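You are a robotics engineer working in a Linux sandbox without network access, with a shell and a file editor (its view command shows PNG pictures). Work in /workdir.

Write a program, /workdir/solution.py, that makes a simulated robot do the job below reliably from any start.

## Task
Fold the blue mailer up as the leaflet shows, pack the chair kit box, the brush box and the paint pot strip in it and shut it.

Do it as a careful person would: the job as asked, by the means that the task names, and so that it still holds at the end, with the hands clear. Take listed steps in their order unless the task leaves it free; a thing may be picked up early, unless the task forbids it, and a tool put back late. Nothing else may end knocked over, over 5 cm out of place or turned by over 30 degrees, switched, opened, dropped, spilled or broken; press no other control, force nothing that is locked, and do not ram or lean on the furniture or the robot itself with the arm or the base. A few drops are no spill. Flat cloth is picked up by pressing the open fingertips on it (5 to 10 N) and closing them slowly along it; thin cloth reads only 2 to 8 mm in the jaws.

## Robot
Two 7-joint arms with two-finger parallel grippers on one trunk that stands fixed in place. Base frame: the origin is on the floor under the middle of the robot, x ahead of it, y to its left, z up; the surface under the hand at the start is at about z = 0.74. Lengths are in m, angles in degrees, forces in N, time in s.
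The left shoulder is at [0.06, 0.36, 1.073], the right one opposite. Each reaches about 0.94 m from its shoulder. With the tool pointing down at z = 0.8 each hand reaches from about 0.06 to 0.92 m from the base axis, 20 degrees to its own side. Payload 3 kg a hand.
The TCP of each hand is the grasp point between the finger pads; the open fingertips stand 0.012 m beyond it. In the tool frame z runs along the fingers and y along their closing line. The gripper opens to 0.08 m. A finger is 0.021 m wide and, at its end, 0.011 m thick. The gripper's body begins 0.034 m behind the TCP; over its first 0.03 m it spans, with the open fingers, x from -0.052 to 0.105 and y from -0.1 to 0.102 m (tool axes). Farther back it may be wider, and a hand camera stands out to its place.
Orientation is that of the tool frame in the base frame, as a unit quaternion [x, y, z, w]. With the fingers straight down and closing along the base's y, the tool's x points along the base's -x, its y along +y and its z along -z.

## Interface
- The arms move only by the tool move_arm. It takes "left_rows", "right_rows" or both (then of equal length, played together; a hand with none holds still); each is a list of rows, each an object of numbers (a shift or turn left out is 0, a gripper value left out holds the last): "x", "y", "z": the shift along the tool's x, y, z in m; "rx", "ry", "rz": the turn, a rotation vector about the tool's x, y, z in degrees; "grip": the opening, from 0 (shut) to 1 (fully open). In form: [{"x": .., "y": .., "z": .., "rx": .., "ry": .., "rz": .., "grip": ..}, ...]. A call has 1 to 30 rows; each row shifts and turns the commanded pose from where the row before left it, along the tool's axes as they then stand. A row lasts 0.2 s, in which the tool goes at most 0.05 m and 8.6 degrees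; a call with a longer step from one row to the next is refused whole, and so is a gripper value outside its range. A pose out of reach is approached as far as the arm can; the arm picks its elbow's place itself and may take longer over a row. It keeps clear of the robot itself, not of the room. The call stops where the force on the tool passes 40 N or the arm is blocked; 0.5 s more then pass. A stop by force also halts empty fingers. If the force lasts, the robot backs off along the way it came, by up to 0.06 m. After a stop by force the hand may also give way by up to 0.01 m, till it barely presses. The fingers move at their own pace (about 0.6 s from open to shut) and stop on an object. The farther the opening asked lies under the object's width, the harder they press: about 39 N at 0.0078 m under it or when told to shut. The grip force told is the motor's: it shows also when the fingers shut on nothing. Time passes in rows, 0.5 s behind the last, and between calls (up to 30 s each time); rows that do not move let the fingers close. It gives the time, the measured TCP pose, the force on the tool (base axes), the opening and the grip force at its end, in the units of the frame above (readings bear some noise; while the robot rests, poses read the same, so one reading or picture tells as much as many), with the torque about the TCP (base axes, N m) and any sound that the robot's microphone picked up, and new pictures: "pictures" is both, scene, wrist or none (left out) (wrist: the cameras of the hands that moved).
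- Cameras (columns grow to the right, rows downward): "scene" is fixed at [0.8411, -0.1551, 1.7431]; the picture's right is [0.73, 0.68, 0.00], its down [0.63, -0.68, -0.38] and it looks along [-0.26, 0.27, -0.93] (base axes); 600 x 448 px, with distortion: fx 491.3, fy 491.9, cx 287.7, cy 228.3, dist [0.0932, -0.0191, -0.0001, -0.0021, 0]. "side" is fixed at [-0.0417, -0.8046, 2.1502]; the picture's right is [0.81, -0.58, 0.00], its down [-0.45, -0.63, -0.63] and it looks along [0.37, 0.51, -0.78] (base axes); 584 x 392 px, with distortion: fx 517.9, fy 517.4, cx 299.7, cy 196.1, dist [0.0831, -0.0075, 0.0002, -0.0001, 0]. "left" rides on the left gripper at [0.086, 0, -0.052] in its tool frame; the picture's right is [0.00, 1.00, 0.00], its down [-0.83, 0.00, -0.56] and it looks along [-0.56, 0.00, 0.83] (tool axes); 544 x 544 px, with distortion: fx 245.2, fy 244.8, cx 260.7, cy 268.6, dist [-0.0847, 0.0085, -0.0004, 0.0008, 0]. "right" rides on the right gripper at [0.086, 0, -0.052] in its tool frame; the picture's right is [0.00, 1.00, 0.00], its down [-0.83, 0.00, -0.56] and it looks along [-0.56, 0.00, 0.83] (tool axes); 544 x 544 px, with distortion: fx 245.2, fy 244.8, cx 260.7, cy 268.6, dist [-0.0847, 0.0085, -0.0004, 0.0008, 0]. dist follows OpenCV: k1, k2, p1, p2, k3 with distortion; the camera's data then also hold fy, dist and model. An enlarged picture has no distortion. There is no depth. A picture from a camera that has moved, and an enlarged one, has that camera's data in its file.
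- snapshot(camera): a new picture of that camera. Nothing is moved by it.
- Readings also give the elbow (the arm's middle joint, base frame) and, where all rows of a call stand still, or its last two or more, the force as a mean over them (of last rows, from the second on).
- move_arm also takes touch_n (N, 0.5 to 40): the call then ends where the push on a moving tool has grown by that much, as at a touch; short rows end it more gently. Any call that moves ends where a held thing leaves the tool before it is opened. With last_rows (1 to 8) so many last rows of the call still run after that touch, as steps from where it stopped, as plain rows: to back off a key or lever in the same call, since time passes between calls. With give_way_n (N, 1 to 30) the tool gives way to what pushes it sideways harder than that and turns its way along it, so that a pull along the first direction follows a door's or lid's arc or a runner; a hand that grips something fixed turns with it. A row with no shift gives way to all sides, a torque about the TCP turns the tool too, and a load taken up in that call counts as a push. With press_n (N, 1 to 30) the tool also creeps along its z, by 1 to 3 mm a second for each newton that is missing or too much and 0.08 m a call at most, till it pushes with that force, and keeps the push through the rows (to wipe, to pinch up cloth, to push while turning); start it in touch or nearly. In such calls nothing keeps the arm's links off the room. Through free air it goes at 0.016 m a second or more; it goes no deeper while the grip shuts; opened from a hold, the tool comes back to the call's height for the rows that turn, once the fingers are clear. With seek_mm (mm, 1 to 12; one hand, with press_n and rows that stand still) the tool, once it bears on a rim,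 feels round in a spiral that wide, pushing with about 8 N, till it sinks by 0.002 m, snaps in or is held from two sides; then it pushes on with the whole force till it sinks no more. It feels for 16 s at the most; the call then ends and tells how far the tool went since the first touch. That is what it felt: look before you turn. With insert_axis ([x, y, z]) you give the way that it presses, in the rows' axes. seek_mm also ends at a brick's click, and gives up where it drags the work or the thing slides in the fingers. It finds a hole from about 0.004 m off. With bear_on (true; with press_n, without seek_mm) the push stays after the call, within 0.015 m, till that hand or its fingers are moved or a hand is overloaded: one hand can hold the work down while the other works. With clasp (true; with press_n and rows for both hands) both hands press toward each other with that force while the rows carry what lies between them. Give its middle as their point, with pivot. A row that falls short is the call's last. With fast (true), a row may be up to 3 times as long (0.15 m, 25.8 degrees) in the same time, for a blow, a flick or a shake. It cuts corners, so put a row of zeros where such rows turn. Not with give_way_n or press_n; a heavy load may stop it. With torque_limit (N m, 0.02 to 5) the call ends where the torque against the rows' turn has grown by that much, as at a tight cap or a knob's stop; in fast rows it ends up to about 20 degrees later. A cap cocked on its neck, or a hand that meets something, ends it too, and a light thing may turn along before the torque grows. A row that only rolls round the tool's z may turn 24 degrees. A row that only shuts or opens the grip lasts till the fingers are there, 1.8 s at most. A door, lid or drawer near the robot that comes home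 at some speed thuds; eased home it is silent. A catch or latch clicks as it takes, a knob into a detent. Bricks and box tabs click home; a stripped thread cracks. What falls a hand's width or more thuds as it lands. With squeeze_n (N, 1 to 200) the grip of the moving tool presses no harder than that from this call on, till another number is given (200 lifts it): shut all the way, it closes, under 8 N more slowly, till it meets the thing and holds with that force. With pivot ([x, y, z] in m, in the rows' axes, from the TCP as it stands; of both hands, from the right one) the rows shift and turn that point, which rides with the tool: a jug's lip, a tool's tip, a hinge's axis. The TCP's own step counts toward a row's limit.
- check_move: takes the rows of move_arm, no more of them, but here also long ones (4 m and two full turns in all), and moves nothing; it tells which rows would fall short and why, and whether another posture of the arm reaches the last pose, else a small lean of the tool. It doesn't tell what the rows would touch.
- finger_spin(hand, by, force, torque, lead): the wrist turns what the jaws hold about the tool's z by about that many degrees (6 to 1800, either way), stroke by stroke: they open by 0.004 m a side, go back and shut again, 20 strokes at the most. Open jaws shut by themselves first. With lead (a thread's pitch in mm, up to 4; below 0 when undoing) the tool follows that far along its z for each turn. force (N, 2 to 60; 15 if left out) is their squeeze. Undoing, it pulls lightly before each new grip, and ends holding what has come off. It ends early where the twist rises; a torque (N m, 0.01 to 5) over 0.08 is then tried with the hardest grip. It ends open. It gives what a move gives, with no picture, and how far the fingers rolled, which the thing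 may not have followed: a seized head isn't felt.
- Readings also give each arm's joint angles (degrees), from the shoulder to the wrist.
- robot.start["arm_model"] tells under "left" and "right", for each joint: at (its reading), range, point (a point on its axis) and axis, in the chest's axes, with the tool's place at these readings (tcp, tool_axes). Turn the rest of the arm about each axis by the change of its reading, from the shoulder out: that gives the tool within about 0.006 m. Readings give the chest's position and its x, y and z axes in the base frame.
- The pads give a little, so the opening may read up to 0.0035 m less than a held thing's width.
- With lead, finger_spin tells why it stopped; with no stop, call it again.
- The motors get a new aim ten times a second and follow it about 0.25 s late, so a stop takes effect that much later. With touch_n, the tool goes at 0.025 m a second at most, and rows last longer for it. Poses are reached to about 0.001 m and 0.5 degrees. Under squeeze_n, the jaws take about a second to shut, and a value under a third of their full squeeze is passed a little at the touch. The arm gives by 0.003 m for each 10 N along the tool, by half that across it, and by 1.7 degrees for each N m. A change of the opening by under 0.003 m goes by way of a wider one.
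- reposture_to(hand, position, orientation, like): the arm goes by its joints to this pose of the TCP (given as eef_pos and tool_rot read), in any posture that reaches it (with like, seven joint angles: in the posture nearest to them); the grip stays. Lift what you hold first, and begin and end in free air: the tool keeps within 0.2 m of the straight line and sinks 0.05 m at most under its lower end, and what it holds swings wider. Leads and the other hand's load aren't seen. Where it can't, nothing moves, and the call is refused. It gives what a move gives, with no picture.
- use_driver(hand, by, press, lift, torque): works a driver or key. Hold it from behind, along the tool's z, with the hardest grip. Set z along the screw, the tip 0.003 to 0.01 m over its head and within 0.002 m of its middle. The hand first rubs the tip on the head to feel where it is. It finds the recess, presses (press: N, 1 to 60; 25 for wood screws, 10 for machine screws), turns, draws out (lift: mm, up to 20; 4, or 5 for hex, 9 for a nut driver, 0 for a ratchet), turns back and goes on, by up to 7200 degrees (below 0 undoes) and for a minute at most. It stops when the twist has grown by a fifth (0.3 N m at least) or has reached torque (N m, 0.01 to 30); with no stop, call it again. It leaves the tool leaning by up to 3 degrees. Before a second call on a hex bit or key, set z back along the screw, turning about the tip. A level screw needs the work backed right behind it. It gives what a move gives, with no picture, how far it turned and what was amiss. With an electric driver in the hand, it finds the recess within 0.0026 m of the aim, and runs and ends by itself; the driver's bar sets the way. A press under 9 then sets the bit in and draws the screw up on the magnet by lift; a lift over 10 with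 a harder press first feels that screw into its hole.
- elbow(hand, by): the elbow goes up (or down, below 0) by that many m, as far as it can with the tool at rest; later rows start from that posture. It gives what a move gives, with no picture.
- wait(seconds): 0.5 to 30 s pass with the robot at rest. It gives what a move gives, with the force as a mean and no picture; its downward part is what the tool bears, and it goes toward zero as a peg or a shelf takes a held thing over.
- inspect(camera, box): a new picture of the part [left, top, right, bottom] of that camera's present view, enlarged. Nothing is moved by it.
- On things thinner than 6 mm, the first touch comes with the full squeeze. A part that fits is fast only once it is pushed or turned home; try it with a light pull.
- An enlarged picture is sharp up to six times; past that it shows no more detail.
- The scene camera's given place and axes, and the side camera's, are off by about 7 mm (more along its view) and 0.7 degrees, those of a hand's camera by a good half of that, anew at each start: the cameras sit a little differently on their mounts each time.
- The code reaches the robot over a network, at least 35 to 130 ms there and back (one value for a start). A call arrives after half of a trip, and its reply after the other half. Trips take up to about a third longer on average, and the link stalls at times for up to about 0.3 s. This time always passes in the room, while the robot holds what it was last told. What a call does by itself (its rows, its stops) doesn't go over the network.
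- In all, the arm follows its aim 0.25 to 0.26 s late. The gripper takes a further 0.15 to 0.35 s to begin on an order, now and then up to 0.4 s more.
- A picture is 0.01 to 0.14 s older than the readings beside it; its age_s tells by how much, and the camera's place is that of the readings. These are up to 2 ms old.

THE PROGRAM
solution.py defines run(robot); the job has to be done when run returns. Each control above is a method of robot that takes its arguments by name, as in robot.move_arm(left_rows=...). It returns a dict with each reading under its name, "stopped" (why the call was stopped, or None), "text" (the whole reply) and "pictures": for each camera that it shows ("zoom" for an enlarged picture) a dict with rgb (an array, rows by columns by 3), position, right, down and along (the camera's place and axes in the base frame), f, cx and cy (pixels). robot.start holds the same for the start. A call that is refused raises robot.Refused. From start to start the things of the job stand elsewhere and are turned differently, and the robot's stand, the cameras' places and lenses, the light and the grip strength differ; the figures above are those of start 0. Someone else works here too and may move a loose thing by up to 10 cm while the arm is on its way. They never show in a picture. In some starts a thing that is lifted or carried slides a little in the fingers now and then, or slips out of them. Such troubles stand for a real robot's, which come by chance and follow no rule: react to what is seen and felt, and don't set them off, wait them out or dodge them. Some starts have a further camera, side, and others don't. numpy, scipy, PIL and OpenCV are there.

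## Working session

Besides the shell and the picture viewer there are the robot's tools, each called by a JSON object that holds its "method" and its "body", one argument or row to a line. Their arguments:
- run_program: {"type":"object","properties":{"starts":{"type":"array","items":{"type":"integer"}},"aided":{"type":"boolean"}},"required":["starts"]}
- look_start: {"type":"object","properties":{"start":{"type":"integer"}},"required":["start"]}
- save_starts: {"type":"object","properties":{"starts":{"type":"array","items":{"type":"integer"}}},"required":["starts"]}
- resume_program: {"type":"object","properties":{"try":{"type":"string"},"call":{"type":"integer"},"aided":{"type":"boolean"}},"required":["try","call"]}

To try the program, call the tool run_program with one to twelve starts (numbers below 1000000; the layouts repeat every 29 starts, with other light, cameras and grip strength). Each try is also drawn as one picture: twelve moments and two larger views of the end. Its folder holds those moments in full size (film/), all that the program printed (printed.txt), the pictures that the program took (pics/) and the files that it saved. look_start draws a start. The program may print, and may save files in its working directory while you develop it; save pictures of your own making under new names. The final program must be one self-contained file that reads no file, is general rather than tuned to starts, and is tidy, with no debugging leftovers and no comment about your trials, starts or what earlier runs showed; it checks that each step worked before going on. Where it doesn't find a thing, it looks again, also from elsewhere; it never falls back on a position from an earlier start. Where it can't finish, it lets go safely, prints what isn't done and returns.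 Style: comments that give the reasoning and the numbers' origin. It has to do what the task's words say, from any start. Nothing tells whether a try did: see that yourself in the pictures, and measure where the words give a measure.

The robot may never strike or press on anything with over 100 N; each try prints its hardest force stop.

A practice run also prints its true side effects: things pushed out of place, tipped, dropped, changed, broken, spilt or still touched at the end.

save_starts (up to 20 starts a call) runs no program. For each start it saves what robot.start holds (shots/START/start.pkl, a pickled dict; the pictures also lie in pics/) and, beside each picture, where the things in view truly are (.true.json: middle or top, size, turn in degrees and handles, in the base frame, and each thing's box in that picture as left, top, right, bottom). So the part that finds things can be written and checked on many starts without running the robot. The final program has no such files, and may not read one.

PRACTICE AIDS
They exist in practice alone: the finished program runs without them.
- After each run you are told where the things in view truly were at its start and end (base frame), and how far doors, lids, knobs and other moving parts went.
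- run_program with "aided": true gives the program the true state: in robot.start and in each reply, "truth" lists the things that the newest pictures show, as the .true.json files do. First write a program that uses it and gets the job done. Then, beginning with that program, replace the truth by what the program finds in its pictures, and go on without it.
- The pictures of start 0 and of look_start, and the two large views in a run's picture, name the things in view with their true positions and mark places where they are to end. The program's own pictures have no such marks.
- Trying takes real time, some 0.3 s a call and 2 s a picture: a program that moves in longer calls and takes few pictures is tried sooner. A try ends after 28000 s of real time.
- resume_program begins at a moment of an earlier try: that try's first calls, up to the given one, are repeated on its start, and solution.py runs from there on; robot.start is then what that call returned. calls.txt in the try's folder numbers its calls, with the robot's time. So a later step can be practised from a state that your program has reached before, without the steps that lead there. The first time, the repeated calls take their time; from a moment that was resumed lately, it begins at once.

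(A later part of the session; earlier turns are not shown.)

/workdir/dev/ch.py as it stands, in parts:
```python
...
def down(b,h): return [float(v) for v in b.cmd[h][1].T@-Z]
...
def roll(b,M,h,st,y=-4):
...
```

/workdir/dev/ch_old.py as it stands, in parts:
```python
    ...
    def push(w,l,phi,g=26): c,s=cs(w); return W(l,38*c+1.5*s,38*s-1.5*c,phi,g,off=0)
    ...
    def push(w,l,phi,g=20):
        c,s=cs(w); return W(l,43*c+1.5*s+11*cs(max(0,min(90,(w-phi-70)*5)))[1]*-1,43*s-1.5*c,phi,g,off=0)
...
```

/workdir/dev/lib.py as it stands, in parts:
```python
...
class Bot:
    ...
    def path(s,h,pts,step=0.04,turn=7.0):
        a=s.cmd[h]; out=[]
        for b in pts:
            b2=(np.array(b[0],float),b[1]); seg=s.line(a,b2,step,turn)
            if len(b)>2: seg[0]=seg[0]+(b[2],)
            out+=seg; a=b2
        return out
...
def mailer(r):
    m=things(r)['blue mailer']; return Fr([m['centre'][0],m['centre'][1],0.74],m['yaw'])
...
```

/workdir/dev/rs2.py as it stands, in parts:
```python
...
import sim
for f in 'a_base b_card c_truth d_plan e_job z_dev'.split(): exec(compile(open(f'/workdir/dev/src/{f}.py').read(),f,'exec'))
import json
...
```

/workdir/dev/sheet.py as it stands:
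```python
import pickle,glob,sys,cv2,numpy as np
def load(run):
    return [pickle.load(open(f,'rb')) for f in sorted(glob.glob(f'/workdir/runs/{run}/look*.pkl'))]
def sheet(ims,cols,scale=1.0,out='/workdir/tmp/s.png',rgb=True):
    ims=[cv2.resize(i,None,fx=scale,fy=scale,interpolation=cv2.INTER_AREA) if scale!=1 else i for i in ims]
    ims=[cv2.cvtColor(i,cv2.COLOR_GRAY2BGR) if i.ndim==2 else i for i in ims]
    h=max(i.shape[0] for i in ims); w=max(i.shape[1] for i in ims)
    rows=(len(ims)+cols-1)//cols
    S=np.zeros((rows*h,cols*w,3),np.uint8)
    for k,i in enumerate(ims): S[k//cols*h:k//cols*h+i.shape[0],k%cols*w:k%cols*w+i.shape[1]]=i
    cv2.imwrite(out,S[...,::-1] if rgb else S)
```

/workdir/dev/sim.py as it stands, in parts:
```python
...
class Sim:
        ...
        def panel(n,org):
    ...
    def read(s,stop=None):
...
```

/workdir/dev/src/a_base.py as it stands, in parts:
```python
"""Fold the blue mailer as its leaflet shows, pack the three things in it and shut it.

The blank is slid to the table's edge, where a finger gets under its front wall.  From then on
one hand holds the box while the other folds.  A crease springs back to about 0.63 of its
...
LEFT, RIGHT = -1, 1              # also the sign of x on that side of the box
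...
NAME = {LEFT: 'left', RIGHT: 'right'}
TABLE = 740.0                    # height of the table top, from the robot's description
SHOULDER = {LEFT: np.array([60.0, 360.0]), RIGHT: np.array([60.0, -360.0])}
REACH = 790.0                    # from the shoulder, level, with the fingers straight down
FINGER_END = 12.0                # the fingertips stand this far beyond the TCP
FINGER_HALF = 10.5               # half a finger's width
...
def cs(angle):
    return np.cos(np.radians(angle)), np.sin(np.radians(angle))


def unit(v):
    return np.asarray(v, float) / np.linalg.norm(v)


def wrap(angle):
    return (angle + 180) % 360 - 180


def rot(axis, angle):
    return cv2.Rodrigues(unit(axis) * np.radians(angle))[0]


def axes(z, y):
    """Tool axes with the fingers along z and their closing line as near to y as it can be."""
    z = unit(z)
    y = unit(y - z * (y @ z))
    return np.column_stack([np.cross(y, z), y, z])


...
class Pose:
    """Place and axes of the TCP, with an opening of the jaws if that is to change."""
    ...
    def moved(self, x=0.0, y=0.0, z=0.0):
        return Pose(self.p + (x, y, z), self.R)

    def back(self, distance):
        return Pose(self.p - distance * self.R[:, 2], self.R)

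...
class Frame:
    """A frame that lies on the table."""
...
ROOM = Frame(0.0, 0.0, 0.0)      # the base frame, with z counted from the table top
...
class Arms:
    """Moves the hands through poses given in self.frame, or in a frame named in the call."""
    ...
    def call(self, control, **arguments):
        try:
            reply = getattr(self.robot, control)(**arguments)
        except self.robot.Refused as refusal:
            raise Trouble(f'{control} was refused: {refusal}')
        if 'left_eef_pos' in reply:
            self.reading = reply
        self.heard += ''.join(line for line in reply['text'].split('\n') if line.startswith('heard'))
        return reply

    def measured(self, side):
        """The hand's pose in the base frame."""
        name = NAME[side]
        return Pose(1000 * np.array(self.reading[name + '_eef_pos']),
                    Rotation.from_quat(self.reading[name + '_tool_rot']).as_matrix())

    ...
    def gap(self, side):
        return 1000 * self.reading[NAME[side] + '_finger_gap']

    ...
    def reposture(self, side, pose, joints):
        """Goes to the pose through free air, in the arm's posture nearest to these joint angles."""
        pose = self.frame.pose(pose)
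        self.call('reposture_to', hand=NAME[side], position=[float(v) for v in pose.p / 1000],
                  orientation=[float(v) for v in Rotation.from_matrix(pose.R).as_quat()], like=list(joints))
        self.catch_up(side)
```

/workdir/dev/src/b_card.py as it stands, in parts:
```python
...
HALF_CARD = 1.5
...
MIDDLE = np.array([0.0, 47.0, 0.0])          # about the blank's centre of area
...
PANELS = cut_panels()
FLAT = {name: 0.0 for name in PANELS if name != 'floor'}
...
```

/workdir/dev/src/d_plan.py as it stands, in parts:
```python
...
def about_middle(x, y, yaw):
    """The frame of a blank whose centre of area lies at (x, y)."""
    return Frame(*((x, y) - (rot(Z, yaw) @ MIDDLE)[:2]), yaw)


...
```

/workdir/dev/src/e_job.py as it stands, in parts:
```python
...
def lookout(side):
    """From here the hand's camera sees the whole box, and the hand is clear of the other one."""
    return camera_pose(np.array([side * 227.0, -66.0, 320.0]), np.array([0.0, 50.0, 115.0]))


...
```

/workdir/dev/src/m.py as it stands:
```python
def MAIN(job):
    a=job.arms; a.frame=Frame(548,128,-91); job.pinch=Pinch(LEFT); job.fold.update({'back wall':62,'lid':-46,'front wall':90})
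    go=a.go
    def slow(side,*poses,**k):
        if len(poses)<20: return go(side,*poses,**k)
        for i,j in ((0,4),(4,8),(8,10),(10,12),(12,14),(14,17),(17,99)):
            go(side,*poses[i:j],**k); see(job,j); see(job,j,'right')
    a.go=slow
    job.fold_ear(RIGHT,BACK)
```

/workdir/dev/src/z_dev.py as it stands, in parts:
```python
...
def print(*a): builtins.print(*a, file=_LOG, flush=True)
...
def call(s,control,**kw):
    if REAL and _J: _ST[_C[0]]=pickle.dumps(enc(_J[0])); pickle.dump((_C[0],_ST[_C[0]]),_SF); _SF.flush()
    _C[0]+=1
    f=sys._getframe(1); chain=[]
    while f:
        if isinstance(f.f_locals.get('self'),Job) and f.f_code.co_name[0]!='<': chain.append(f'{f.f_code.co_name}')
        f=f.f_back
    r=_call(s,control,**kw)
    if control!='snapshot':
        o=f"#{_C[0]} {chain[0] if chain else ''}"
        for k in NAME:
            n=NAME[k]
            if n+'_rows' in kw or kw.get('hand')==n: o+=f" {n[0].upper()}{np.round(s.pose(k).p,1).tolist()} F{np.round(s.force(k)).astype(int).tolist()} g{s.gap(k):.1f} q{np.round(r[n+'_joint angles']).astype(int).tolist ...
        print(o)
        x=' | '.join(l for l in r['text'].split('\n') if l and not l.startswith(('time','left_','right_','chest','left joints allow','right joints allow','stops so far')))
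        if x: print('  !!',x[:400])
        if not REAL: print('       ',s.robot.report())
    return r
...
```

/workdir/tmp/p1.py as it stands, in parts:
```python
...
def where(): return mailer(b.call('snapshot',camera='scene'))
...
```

```bash
cd /workdir; dev/lg 1 110; cat > dev/pics <<'E'
#!/usr/bin/env python3
# pics camera cols scale [crop l t r b] : sheet of the last run's pictures
import sys,glob,os; sys.path.insert(0,'/workdir/dev')
from sheet import *
d=os.environ.get('RUN') and '/workdir/runs/'+os.environ['RUN'] or sorted(glob.glob('/workdir/runs/*'))[-1]
F=[f for f in sorted(glob.glob(f'{d}/pics/*_{sys.argv[1]}.png')) if '/000_' not in f]
if os.environ.get('SEL'): F=eval('F['+os.environ['SEL']+']')
c=list(map(int,sys.argv[4:8])); I=[cv2.imread(f) for f in F]
if c: I=[i[c[1]:c[3],c[0]:c[2]] for i in I]
sheet(I,int(sys.argv[2]),float(sys.argv[3]),rgb=False); print([os.path.basename(f) for f in F])
E
chmod +x dev/pics; dev/pics right 4 0.9 100 170 440 470
```

```text
/workdir/runs/062_start25
#1 fold_ear R[194.7,106.8,34.2] F[0,0,0] g44.1 q[8,44,18,106,15,25,7]
#2 fold_ear R[149.1,90.5,37.7] F[1,1,1] g44.2 q[12,44,17,105,15,24,12]
#3 fold_ear R[149.5,69.0,47.1] F[1,1,-2] g43.9 q[12,41,18,110,16,22,12]
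SEE 4 BW=76 FW=91 LFE=-8 RBE=9 | 548 127 -91.0
SEE 4 BW=76 FW=91 LFE=-8 RBE=9 | 548 127 -91.0
#6 fold_ear R[128.4,40.4,48.9] F[2,2,0] g44.0 q[14,39,19,114,16,19,14]
SEE 8 BW=86 FW=90 LFE=-8 RBE=74 RFE=-8 | 548 128 -91.0
SEE 8 BW=86 FW=90 LFE=-8 RBE=74 RFE=-8 | 548 128 -91.0
#9 fold_ear R[120.7,37.7,47.7] F[7,0,6] g42.9 q[15,40,19,113,17,18,15]
SEE 10 BW=87 FW=90 LFE=-8 RBE=92 RFE=-8 RLW=-3 | 548 128 -91.0
SEE 10 BW=87 FW=90 LFE=-8 RBE=92 RFE=-8 RLW=-3 | 548 128 -91.0
#12 fold_ear R[112.5,42.1,47.7] F[12,2,9] g42.3 q[16,41,19,112,16,19,16]
SEE 12 BW=87 FW=91 LFE=-8 RBE=101 RFE=-8 | 550 132 -89.0
SEE 12 BW=87 FW=91 LFE=-8 RBE=101 RFE=-8 | 550 132 -89.0
#15 fold_ear R[99.1,43.1,38.6] F[2,0,0] g44.0 q[18,43,18,109,16,20,16]
SEE 14 BW=59 FW=90 LFE=-8 RBE=135 RFE=-8 | 550 130 -90.0
SEE 14 BW=59 FW=90 LFE=-8 RBE=135 RFE=-8 | 550 130 -90.0
#18 fold_ear R[83.3,55.2,29.6] F[0,-1,1] g44.2 q[20,46,16,104,14,21,18]
SEE 17 BW=46 FW=90 LFE=-8 RBE=164 RFE=-8 | 550 130 -90.0
SEE 17 BW=45 FW=90 LFE=-8 RBE=163 RFE=-8 | 550 130 -90.0
#21 fold_ear R[139.7,50.2,107.0] F[0,0,1] g43.9 q[13,32,19,115,17,26,15]
SEE 99 FW=90 LFE=-8 RBE=84 RFE=-8 | 549 129 -91.0
SEE 99 FW=90 LFE=-8 RBE=84 RFE=-8 | 549 129 -91.0
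['116_right.png', '120_right.png', '123_right.png', '126_right.png', '129_right.png', '132_right.png', '135_right.png']
```

View /workdir/tmp/s.png

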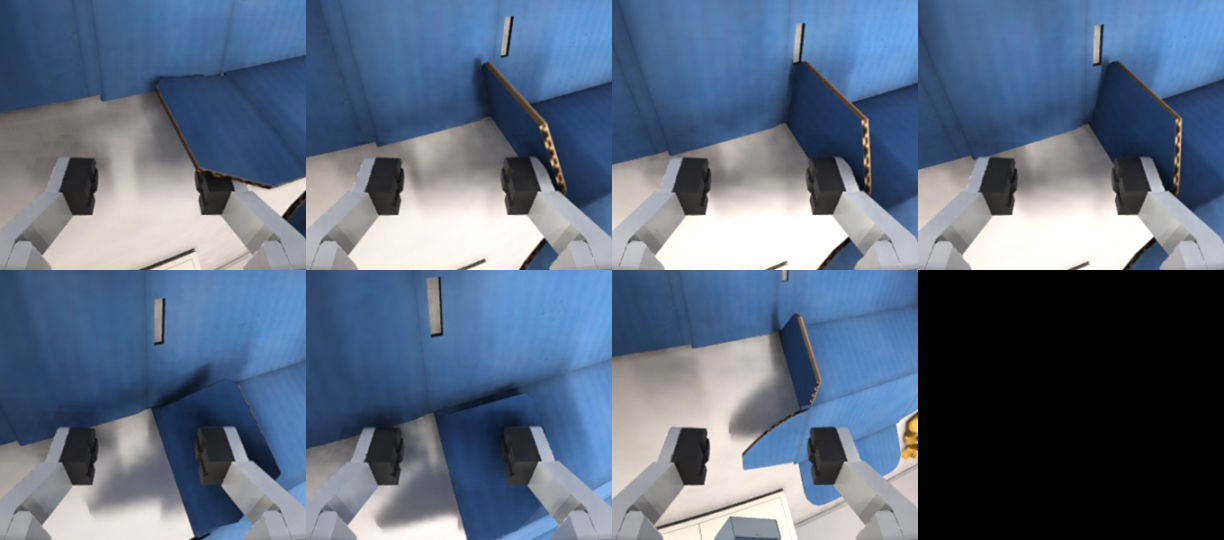

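```bash
cd /workdir
cat > dev/src/c_vision.py <<'E'


# ------------------------------------------------------------------------------------ seeing

CAMERA_AT, CAMERA_ALONG = np.array([86.0, 0.0, -52.0]), unit((-0.563, 0.0, 0.826))     # in the tool frame
SIZE = 680           # of a picture once its lens distortion is taken out
BLUE = 0.22          # (b - r) / (b + r) is about 0.45 on the card and under 0.1 on table, board and hands


def camera_pose(eye, target):
    """The hand's pose for a level picture from the eye toward the target, the fingers hanging down."""
    along = unit(target - eye)
    R = axes(along, np.cross(Z, along)) @ axes(CAMERA_ALONG, Y).T
    return Pose(eye - R @ CAMERA_AT, R)


def viewpoint(side, target, azimuth, distance, height):
    """A camera pose round the target, drawn toward the shoulder as far as the arm's reach needs."""
    for pull in range(0, 400, 15):
        eye = target + (*(distance * np.array(cs(azimuth))), height)
        eye[:2] += pull * unit(SHOULDER[side] - eye[:2])
        pose = camera_pose(eye, target + 0.25 * height * Z)
        if np.linalg.norm(pose.back(WRIST).p[:2] - SHOULDER[side]) < REACH - 40:
            break
    return pose


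def arm_balls(arms, side, own):
    """Balls (x, y, z, radius) that cover the fingers, and of the other arm all up to its elbow."""
    hand, gap = arms.measured(side), arms.gap(side)
    balls = [(0, way * (gap / 2 + y), z, r) for way in (-1, 1) for y, z, r in ((5, 3, 15), (9, -12, 15), (15, -27, 17))]
    if not own:
        balls += [(0, y, -62, 42) for y in (-70, -35, 0, 35, 70)] + [(0, 0, z, 58) for z in (-95, -145, -200)]
        balls += [(60, 0, -80, 30), (95, 0, -62, 30)]
    balls = [(*(hand.p + hand.R @ ball[:3]), ball[3]) for ball in balls]
    elbow = 1000 * np.array(arms.reading[NAME[side] + '_elbow'])
    return balls + ([] if own else [(*p, 80) for p in np.linspace(hand.back(WRIST).p, elbow, 7)])


def sample(image, pixels, border=0.0):
    return ndimage.map_coordinates(image, [pixels[..., 1], pixels[..., 0]], order=1, cval=border)


class View:
    """A hand camera's picture, straightened and with the table's colour taken for white."""

    def __init__(self, picture, side, mounts, balls):
        self.side, self.mounts, self.f = side, mounts, picture['f']
        self.given = 1000 * np.array(picture['position']), np.array([picture[k] for k in ('right', 'down', 'along')])
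        lens = np.array([[self.f, 0, picture['cx']], [0, picture.get('fy', self.f), picture['cy']], [0, 0, 1]])
        plain = np.array([[self.f, 0, SIZE / 2], [0, self.f, SIZE / 2], [0, 0, 1]])
        maps = cv2.initUndistortRectifyMap(lens, np.array(picture.get('dist', [0.0] * 5)), None, plain,
                                           (SIZE, SIZE), cv2.CV_32FC1)
        rgb = np.asarray(picture['rgb'], np.float32)
        seen = cv2.erode(cv2.remap(np.ones(rgb.shape[:2], np.uint8), *maps, cv2.INTER_NEAREST), np.ones((7, 7)))
        seen[int(SIZE / 2 + 0.68 * self.f):] = 0         # the hand's own body
        for *centre, radius in balls:
            p = self.local(np.array(centre))
            if p[2] > max(0.5 * radius, 0.4 * np.linalg.norm(p)):
                cv2.circle(seen, tuple(map(int, self.project(np.array(centre)))),
                           int(self.f * radius * np.linalg.norm(p) / p[2] ** 2), 0, -1)
        self.seen = seen.astype(np.float32)
        rgb = cv2.GaussianBlur(cv2.remap(rgb, *maps, cv2.INTER_CUBIC), (0, 0), 0.6).clip(0)
        pixels = rgb[seen > 0]
        pixels = pixels[(pixels.max(1) < 250) & (pixels.min(1) > 0.7 * pixels.max(1))]
        self.rgb = rgb / np.median(pixels[pixels.min(1) >= np.median(pixels.min(1))], axis=0)
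        self.chroma = self.rgb[..., 2] - self.rgb[..., 0]
        self.blue = self.chroma / (self.rgb[..., 2] + self.rgb[..., 0] + 0.06)

    def camera(self, mount=None):
        """Place and axes (as rows), put right by the error of the mount: a shift and a turn."""
        mount = self.mounts[self.side] if mount is None else mount
        place, rows = self.given
        return place + mount[:3] @ rows, cv2.Rodrigues(np.radians(mount[3:]))[0] @ rows

    def local(self, points, mount=None):
        place, rows = self.camera(mount)
        return (points - place) @ rows.T

    def project(self, points, mount=None):
        p = self.local(points, mount)
        return SIZE / 2 + self.f * p[..., :2] / np.maximum(p[..., 2:], 1.0)

    def flatten(self, image, xs, ys, z):
        """The image laid out on the level z over the table, x down the rows and y along them."""
        pixels = self.project(np.stack(np.meshgrid(xs, ys, [TABLE + z], indexing='ij'), -1)[:, :, 0])
        return cv2.remap(image, pixels.clip(-9, 2 * SIZE).astype(np.float32), None, cv2.INTER_LINEAR)


class Card:
    """The jointed model of the mailer.  A state is (x, y, yaw) and then each crease's angle."""

    def __init__(self):
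        self.names = list(PANELS)
        self.corners = np.zeros((len(PANELS), 10, 3))
        self.walls = np.zeros((len(PANELS), 10, 3))      # each outline as half planes
        rim = []
        for k, (_, _, _, outline) in enumerate(PANELS.values()):
            outline = np.array(outline, float)
            self.corners[k, :, :2] = outline[np.minimum(np.arange(10), len(outline) - 1)]
            for j, (a, b) in enumerate(zip(outline, np.roll(outline, -1, axis=0))):
                out = unit((b[1] - a[1], a[0] - b[0]))
                out *= np.sign(out @ (a - outline.mean(0)))
                self.walls[k, j] = (*out, -out @ a)
                count = max(1, round(np.linalg.norm(b - a) / 6))
                rim += [(k, *(a + (b - a) * (i + 0.5) / count), 0, *out, 0) for i in range(count)]
        rim = np.array(rim)
        rim = rim[~((abs(rim[:, 1]) < 16) & (rim[:, 2] < -110))]         # the thumb notch
        self.owner, self.rim, self.out = rim[:, 0].astype(int), rim[:, 1:4], rim[:, 4:]
        beyond = np.c_[(self.rim + 0.8 * self.out)[:, :2], np.ones(len(rim))]
        self.creased = ((self.walls @ beyond.T).max(1) <= 0).any(0)
        self.rim += self.creased[:, None] * self.out     # a fold bulges past its crease

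    def panels(self, state):
        """Axes and origin of the flat blank's frame as each panel carries it."""
        Rs, origins = [rot(Z, state[2])], [np.array([state[0], state[1], TABLE + HALF_CARD])]
        for (parent, way, crease, _), angle in zip(list(PANELS.values())[1:], state[3:]):
            R, origin = Rs[self.names.index(parent)], origins[self.names.index(parent)]
            Rs.append(R @ cv2.Rodrigues(np.radians(angle) * np.array([way[1], -way[0], 0.0]))[0])
            origins.append(origin + (R - Rs[-1]) @ (crease * way))
        return np.array(Rs), np.array(origins)

    def points(self, panels, which, local):
        Rs, origins = panels
        return np.einsum('nij,nj->ni', Rs[self.owner[which]], local) + origins[self.owner[which]]

    def crossings(self, panels, eye, points):
        """For each panel and point, the share of the way at which the line of sight meets the panel."""
        Rs, origins = panels
        start, way = np.einsum('kij,ki->kj', Rs, eye - origins), (points - eye) @ Rs
        share = -start[:, None, 2] / (way[..., 2] + 1e-9)
        spot = start[:, None] + share[..., None] * way
        spot[..., 2] = 1
        return np.where(((spot @ self.walls.transpose(0, 2, 1)).max(2) <= 0) & (share > 0), share, np.inf)

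    def edges(self, view, state):
        """Rim points where blue should end in this view: at a brown cut edge, or before the background.

        Gives their numbers, their places on the panels, their pixels and the way out of the blue.
        """
        panels, eye, every = self.panels(state), view.camera()[0], np.arange(len(self.rim))
        Rs = panels[0][self.owner]
        to_eye = np.einsum('nij,ni->nj', Rs, eye - self.points(panels, every, self.rim))
        distance = np.linalg.norm(to_eye, axis=1)
        facing, cut = to_eye[:, 2] / distance, (to_eye * self.out).sum(1) / distance
        local = self.rim + np.sign(facing)[:, None] * HALF_CARD * Z
        points, past = self.points(panels, every, local), self.points(panels, every, local + 3 * self.out)
        before, behind = self.crossings(panels, eye, points), self.crossings(panels, eye, past)
        before[self.owner, every] = behind[self.owner, every] = np.inf
        pixels = view.project(points)
        along = view.project(self.points(panels, every, local + np.cross(self.out, Z))) - pixels
        way = along[:, ::-1] * (1, -1) / (np.linalg.norm(along, axis=1)[:, None] + 1e-9)
        way *= np.sign(((view.project(past) - pixels) * way).sum(1))[:, None]
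        good = (before.min(0) > 1 - 1 / distance) & (abs(facing) > 0.12) & (sample(view.seen, pixels) > 0.99)
        good &= np.isinf(behind.min(0)) | (~self.creased & (cut > 0.3) & (behind.min(0) > 1 + 4 / distance))
        return every[good], local[good], pixels[good], way[good]

    def cover(self, view, state):
        """The pixels that the card covers."""
        Rs, origins = self.panels(state)
        mask = np.zeros((SIZE, SIZE), np.uint8)
        for outline in view.project(self.corners @ Rs.transpose(0, 2, 1) + origins[:, None]):
            cv2.fillConvexPoly(mask, (outline.clip(-4000, 4000) * 8).astype(np.int32), 1, shift=3)
        return mask > 0


def find_edges(view, pixels, way, band):
    """How far along each way the blue ends, within the band; and whether it does."""
    steps = np.arange(-band - 2, band + 2.1, 0.5)
    line = pixels[:, None] + steps[:, None] * way[:, None]
    chroma, blue, seen = (sample(image, line) for image in (view.chroma, view.blue, view.seen))
    drop = (chroma[:, 2:-6] - chroma[:, 6:-2]) / np.maximum(chroma[:, :-8], 0.08)
    fall = chroma[:, 2:-6] - chroma[:, 6:-2]
    peak = (fall >= chroma[:, 1:-7] - chroma[:, 5:-3]) & (fall > chroma[:, 3:-5] - chroma[:, 7:-1])
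    edge = peak & (drop > 0.25) & (blue[:, :-8] > BLUE) & (seen[:, 8:] > 0.99)
    edge &= np.minimum(blue[:, 6:-2], blue[:, 8:]) < 0.7 * blue[:, :-8]
    nearest = np.where(edge, abs(steps[4:-4]), np.inf).argmin(1)
    rows = np.arange(len(pixels))
    a, b, c = (chroma[rows, nearest + 2 + k] - chroma[rows, nearest + 6 + k] for k in (-1, 0, 1))
    return steps[4 + nearest] + np.clip(0.25 * (c - a) / np.maximum(2 * b - a - c, 1e-9), -0.5, 0.5), edge.any(1)
E
python3 - <<'E'
def sub(f,a,b):
    s=open(f).read(); assert s.count(a)==1,(f,a,s.count(a)); open(f,'w').write(s.replace(a,b))
sub('/workdir/dev/src/a_base.py',"FINGER_END = 12.0 ","WRIST = 207.0                    # from the TCP back to the wrist's axes\nFINGER_END = 12.0 ")
E
cat > dev/vt.py <<'E'
import sys,time,types; sys.path.insert(0,'/workdir/dev')
from sheet import *
for f in 'a_base b_card c_vision c_eyes d_plan e_job'.split(): exec(compile(open(f'/workdir/dev/src/{f}.py').read(),f,'exec'))
np.set_printoptions(precision=1, suppress=True, linewidth=200)
import json
def fake(l):
    a=Arms.__new__(Arms); a.frame=ROOM
    if 'reading' in l: a.reading=l['reading']
    else:
        a.reading={}
        for k,(p,R,g) in l['hands'].items():
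            n=NAME[k]; a.reading.update({n+'_eef_pos':p/1000,n+'_tool_rot':Rotation.from_matrix(R).as_quat(),n+'_finger_gap':g/1000,n+'_elbow':(0.2,-k*0.3,1.38)})
    return a
def views(l,mounts):
    a=fake(l); return [View(p,s,mounts,arm_balls(a,s,True)+arm_balls(a,-s,False)) for s,p in l['pics'].items()]
def true_frame(T):
    m=T['blue mailer']; A=[];B=[]
    return np.array([m['centre'][0]*1000,m['centre'][1]*1000,m['yaw']])
def true_flat(T):
    # frame of the flat blank from the middles of its panels
    C={'':(0,0),' front wall':(0,-84.25),' back wall':(0,85.05),' lid':(0,168.35),' left outer wall':(-121.75,0),' right outer wall':(121.75,0),' left wall top':(-158.75,0),' right wall top':(158.75,0)}
    A=np.array([c for n,c in C.items() if 'blue mailer'+n in T]); B=np.array([T['blue mailer'+n]['centre'][:2] for n in C if 'blue mailer'+n in T])*1000
    a=(A-A.mean(0))@[1,1j]; b=(B-B.mean(0))@[1,1j]; y=np.angle((b*a.conj()).sum()); o=B.mean(0)@[1,1j]-A.mean(0)@[1,1j]*np.exp(1j*y)
    return np.array([o.real,o.imag,np.degrees(y)])
def draw(card,v,state,crop=True,zoom=1):
    im=(v.rgb*190*(0.5+0.5*v.seen[...,None])).clip(0,255).astype(np.uint8); im=cv2.resize(im,None,fx=zoom,fy=zoom,interpolation=cv2.INTER_CUBIC)
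    w,l,px,way=card.edges(v,state); t,ok=find_edges(v,px,way,2)
    for p,o in zip(px,ok): cv2.circle(im,tuple(((p+0.5)*zoom-0.5).round().astype(int).tolist()),1,(0,255,0) if o else (255,0,0),-1)
    return im[60*zoom:520*zoom,110*zoom:570*zoom].copy() if crop else im
exec(sys.stdin.read())
E
cat > dev/src/c_eyes.py <<'E'


class Eyes:
    """Finds things in the hand cameras' pictures."""

    XS, YS, CELL = np.arange(200.0, 1150.0, 4.0), np.arange(-700.0, 800.0, 4.0), 4.0     # the map of the table

    def __init__(self, arms):
        self.arms, self.card = arms, Card()
        self.mounts = {side: np.zeros(6) for side in NAME}

    def shoot(self, sides):
        arms = self.arms
        return [View(arms.call('snapshot', camera=NAME[side])['pictures'][NAME[side]], side, self.mounts,
                     arm_balls(arms, side, True) + arm_balls(arms, -side, False)) for side in sides]

    # ------------------------------------------------------------------- fitting the model

    def matches(self, views, state, band):
        """For each view: rim points, their places, the way across the edge and where the edge was found."""
        found = []
        for view in views:
            which, local, pixels, way = self.card.edges(view, state)
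            offset, ok = find_edges(view, pixels, way, band)
            found.append((which[ok], local[ok], way[ok], ((pixels * way).sum(1) + offset)[ok]))
        return found

    def misses(self, views, found, state, mounts):
        panels = self.card.panels(state)
        return np.concatenate([(view.project(self.card.points(panels, which, local), mounts[view.side]) * way).sum(1) - at
                               for view, (which, local, way, at) in zip(views, found)])

    def settle(self, views, state, prior, spread, bands, calibrate=False):
        """Gauss-Newton steps that lay the model's edges on the pictures', searching ever nearer.

        Only numbers with a spread are moved.  With calibrate the cameras' mounts are fitted too.
        """
        count = len(state)
        guess = np.r_[state, self.mounts[LEFT], self.mounts[RIGHT]]
        prior = np.r_[prior, np.zeros(12)]
        spread = np.r_[spread, np.tile([3, 3, 3, 0.4, 0.4, 0.4], 2) * calibrate]     # as the robot's description says
        free = np.flatnonzero(spread)

        def misses(v):
            return self.misses(views, found, v[:count], {LEFT: v[count:count + 6], RIGHT: v[count + 6:]})

        for band in bands:
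            found = self.matches(views, guess[:count], band)
            miss = misses(guess)
            slopes = np.array([(misses(guess + 0.1 * (np.arange(len(guess)) == k)) - miss) / 0.1 for k in free]).T
            step, noise = np.zeros(len(free)), band / 2
            for _ in range(3):       # strays are weighed down
                weight = 1 / (noise ** 2 + 4 * (miss + slopes @ step) ** 2)
                step = -np.linalg.solve(slopes.T @ (weight[:, None] * slopes) + np.diag(spread[free] ** -2.0),
                                        slopes.T @ (weight * miss) + (guess - prior)[free] / spread[free] ** 2)
            guess[free] += step
            self.mounts.update({LEFT: guess[count:count + 6].copy(), RIGHT: guess[count + 6:].copy()})
        return guess[:count]

    def merit(self, views, state):
        """How well the state explains the pictures, and the share of its edges that are found."""
        merit, hits = 0.0, []
        for view in views:
            cover = self.card.cover(view, state)
            merit += (view.seen[cover] * np.sign(view.blue[cover] - BLUE)).sum() / 40
            _, _, pixels, way = self.card.edges(view, state)
            hits += list(find_edges(view, pixels, way, 1.5)[1])
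        return merit + 2 * sum(hits) - len(hits), sum(hits) / max(len(hits), 40)

    # ----------------------------------------------------------------------- the flat blank

    def lay_out(self, views, images, z):
        """The mean of the images on the table's map, and where any view shows it."""
        seen = [view.flatten(view.seen, self.XS, self.YS, z) > 0.99 for view in views]
        total = sum(view.flatten(image, self.XS, self.YS, z) * s for view, image, s in zip(views, images, seen))
        return total / np.maximum(sum(seen), 1), sum(seen) > 0

    def search_blank(self, views):
        """Tries the blank's shape at every place and turn on the map."""
        blue, _ = self.lay_out(views, [np.sign(view.blue - BLUE) for view in views], 3)
        best, half = (-np.inf,), 80
        blue = np.pad(blue.astype(np.float32), half)
        for yaw in range(0, 360, 4):
            shape = np.zeros((2 * half + 1,) * 2, np.uint8)
            for outline in (self.card.corners - MIDDLE) @ rot(Z, yaw).T / self.CELL + half:
                cv2.fillConvexPoly(shape, outline[:, 1::-1].round().astype(np.int32), 1)
            score = cv2.matchTemplate(blue, 2.0 * shape.astype(np.float32) - cv2.dilate(shape, np.ones((13, 13))), cv2.TM_CCORR)
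            i, j = np.unravel_index(score.argmax(), score.shape)
            best = max(best, (score[i, j], self.XS[i], self.YS[j], yaw))
        return about_middle(*best[1:])

    def fit_blank(self, views, guess=None, calibrate=False):
        """The flat blank's frame, or None if the pictures do not show it."""
        spread = np.r_[50, 50, 20, np.zeros(len(FLAT))]
        for frame in ([guess] if guess else []) + [None]:
            frame = frame or self.search_blank(views)
            state = np.r_[frame.x, frame.y, frame.yaw, np.zeros(len(FLAT))]
            state = self.settle(views, state, state, spread, (12, 8, 6, 6) + (4, 2, 1.5, 1.5), calibrate)
            if self.merit(views, state)[1] > 0.7:
                return Frame(state[0], state[1], wrap(state[2]))
        return None
E
python3 dev/vt.py <<'E'
for k in [0, 1, 6, 8, 9, 11, 12, 14, 17, 20, 24, 27]:
    L=load(f'058_start{k}'); e=Eyes(None); t=time.time()
    V=[views(l,e.mounts) for l in L]; T=true_flat({**L[0]['truth'],**L[1]['truth'],**L[2]['truth']})
    B=e.fit_blank(V[0]); d=lambda B: None if B is None else np.array([B.x-T[0],B.y-T[1],wrap(B.yaw-T[2])])
    C=e.fit_blank(sum(V,[]),B,True); st=np.r_[C.x,C.y,C.yaw,np.zeros(16)]
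    m=e.misses(sum(V,[]),e.matches(sum(V,[]),st,1.5),st,e.mounts)
    print(k,d(B),d(C),e.mounts[-1][:3],np.round(e.mounts[-1][3:]*10),e.mounts[1][:3],np.round(e.mounts[1][3:]*10),'hit %.2f'%e.merit(sum(V,[]),st)[1],'res %.2f %.2f'%(m.mean(),m.std()),'%.1fs'%(time.time()-t))
    if k==0: sheet([draw(e.card,v,st) for v in sum(V,[])],3,0.9)
E
```

```text
0 None [ 0.6 -0.6  0.1] [ 2.  -3.2 -9.3] [1. 2. 1.] [-1.6 -4.3  2.3] [ 5. -3.  1.] hit 0.96 res 0.02 0.42 5.0s
1 None [-0.2 -0.5  0. ] [ 0.5 -0.2 -7.7] [8. 1. 1.] [-3.  -2.6  0.3] [ 2. -4. -2.] hit 0.96 res 0.11 0.48 3.6s
6 None [-0.3  0.1  0.2] [-1.4  0.5  4.6] [-2. -4.  0.] [-2.6  2.2 10.5] [ 5. -1.  2.] hit 0.97 res 0.02 0.43 4.0s
8 [-1.8 -2.8 -0.3] [ 0.9 -0.  -0.2] [ 1.4 -0.4 -2.3] [ 5. -4.  2.] [ 2.7 -2.2  1.6] [3. 2. 1.] hit 0.95 res 0.11 0.54 2.5s
9 None [-0.1 -0.   0.1] [2.3 3.7 2.6] [ 4. -3.  3.] [ 1.6  0.9 11.3] [ 2.  3. -2.] hit 0.97 res 0.09 0.48 4.0s
11 [-0.8  0.1 -0.1] [ 1.5  0.7 -0. ] [ 1.8 -0.   1.3] [3. 2. 3.] [1.1 1.1 2.4] [-0. -1. -2.] hit 0.90 res 0.12 0.48 3.2s
12 [ 2.4  3.7 -0.2] [0.6 0.9 0.1] [-3.9  1.1 -7.4] [-2. -4. -2.] [-2.7 -1.6  0.3] [ 4. -1.  4.] hit 0.92 res 0.09 0.42 2.9s
14 None [-0.   1.2  0.1] [ 5.3 -5.5 -5.5] [ 4. -1.  1.] [ 5.3 -2.3  7.5] [2. 0. 2.] hit 0.97 res 0.11 0.49 3.9s
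17 [-2.2  1.2 -0. ] [0.1 0.2 0.1] [ 1.1 -1.5 -3.6] [ 7. -1.  2.] [1.8 0.  1.8] [3. 1. 3.] hit 0.94 res 0.14 0.48 3.1s
20 None [ 0.2  0.5 -0.1] [-1.5 -0.8 -8.2] [ 2. -3. -6.] [ 4.8  0.2 -2.8] [ 1. -3. -0.] hit 0.92 res 0.08 0.45 3.0s
24 [-3.8  1.  -0.2] [-0.4  0.1  0. ] [-0.3  1.7 -3.2] [ 7. -0.  4.] [-3.5  1.9  0.3] [ 3. -1.  1.] hit 0.94 res 0.04 0.46 3.3s
27 None [ 0.2 -1.1 -0.1] [-3.1  3.3  2.9] [ 4.  1. -1.] [ 1.4 -2.2 -4.1] [2. 5. 3.] hit 0.92 res 0.12 0.45 4.3s
```

```bash
cd /workdir; ls; ls dev dev/src; wc -l dev/src/*; cat dev/build
```

```text
dev
pics
runs
shots
solution.py
start0
tmp
dev:
build
ch.py
ch_old.py
ch_old2.py
e1.py
e10.py
e11.py
e12.py
e13.py
e14.py
e15.py
e16.py
e17.py
e18.py
e19.py
e2.py
e20.py
e21.py
e22.py
e23.py
e24.py
e25.py
e26.py
e27.py
e28.py
e29.py
e3.py
e30.py
e31.py
e4.py
e5.py
e6.py
e7.py
e8.py
e9.py
f
lay.py
layouts.py
layouts2.py
lg
lib.py
mk.sh
ortho.py
pics
real.py
rs.py
rs2.py
rsum
sheet.py
sim.py
src
t1.py
vis0.py
vt.py

dev/src:
a_base.py
b_card.py
c_eyes.py
c_truth.py
c_vision.py
d_plan.py
e_job.py
m.py
m_survey.py
z_dev.py
  229 dev/src/a_base.py
   73 dev/src/b_card.py
  101 dev/src/c_eyes.py
   49 dev/src/c_truth.py
  180 dev/src/c_vision.py
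   92 dev/src/d_plan.py
  630 dev/src/e_job.py
   10 dev/src/m.py
    2 dev/src/m_survey.py
   72 dev/src/z_dev.py
 1438 total
#!/bin/bash
# build [truth|vision] [main.py]
cd /workdir/dev/src; cat a_base.py b_card.py c_${1:-vision}.py d_plan.py e_job.py z_dev.py $2 > /workdir/solution.py
```

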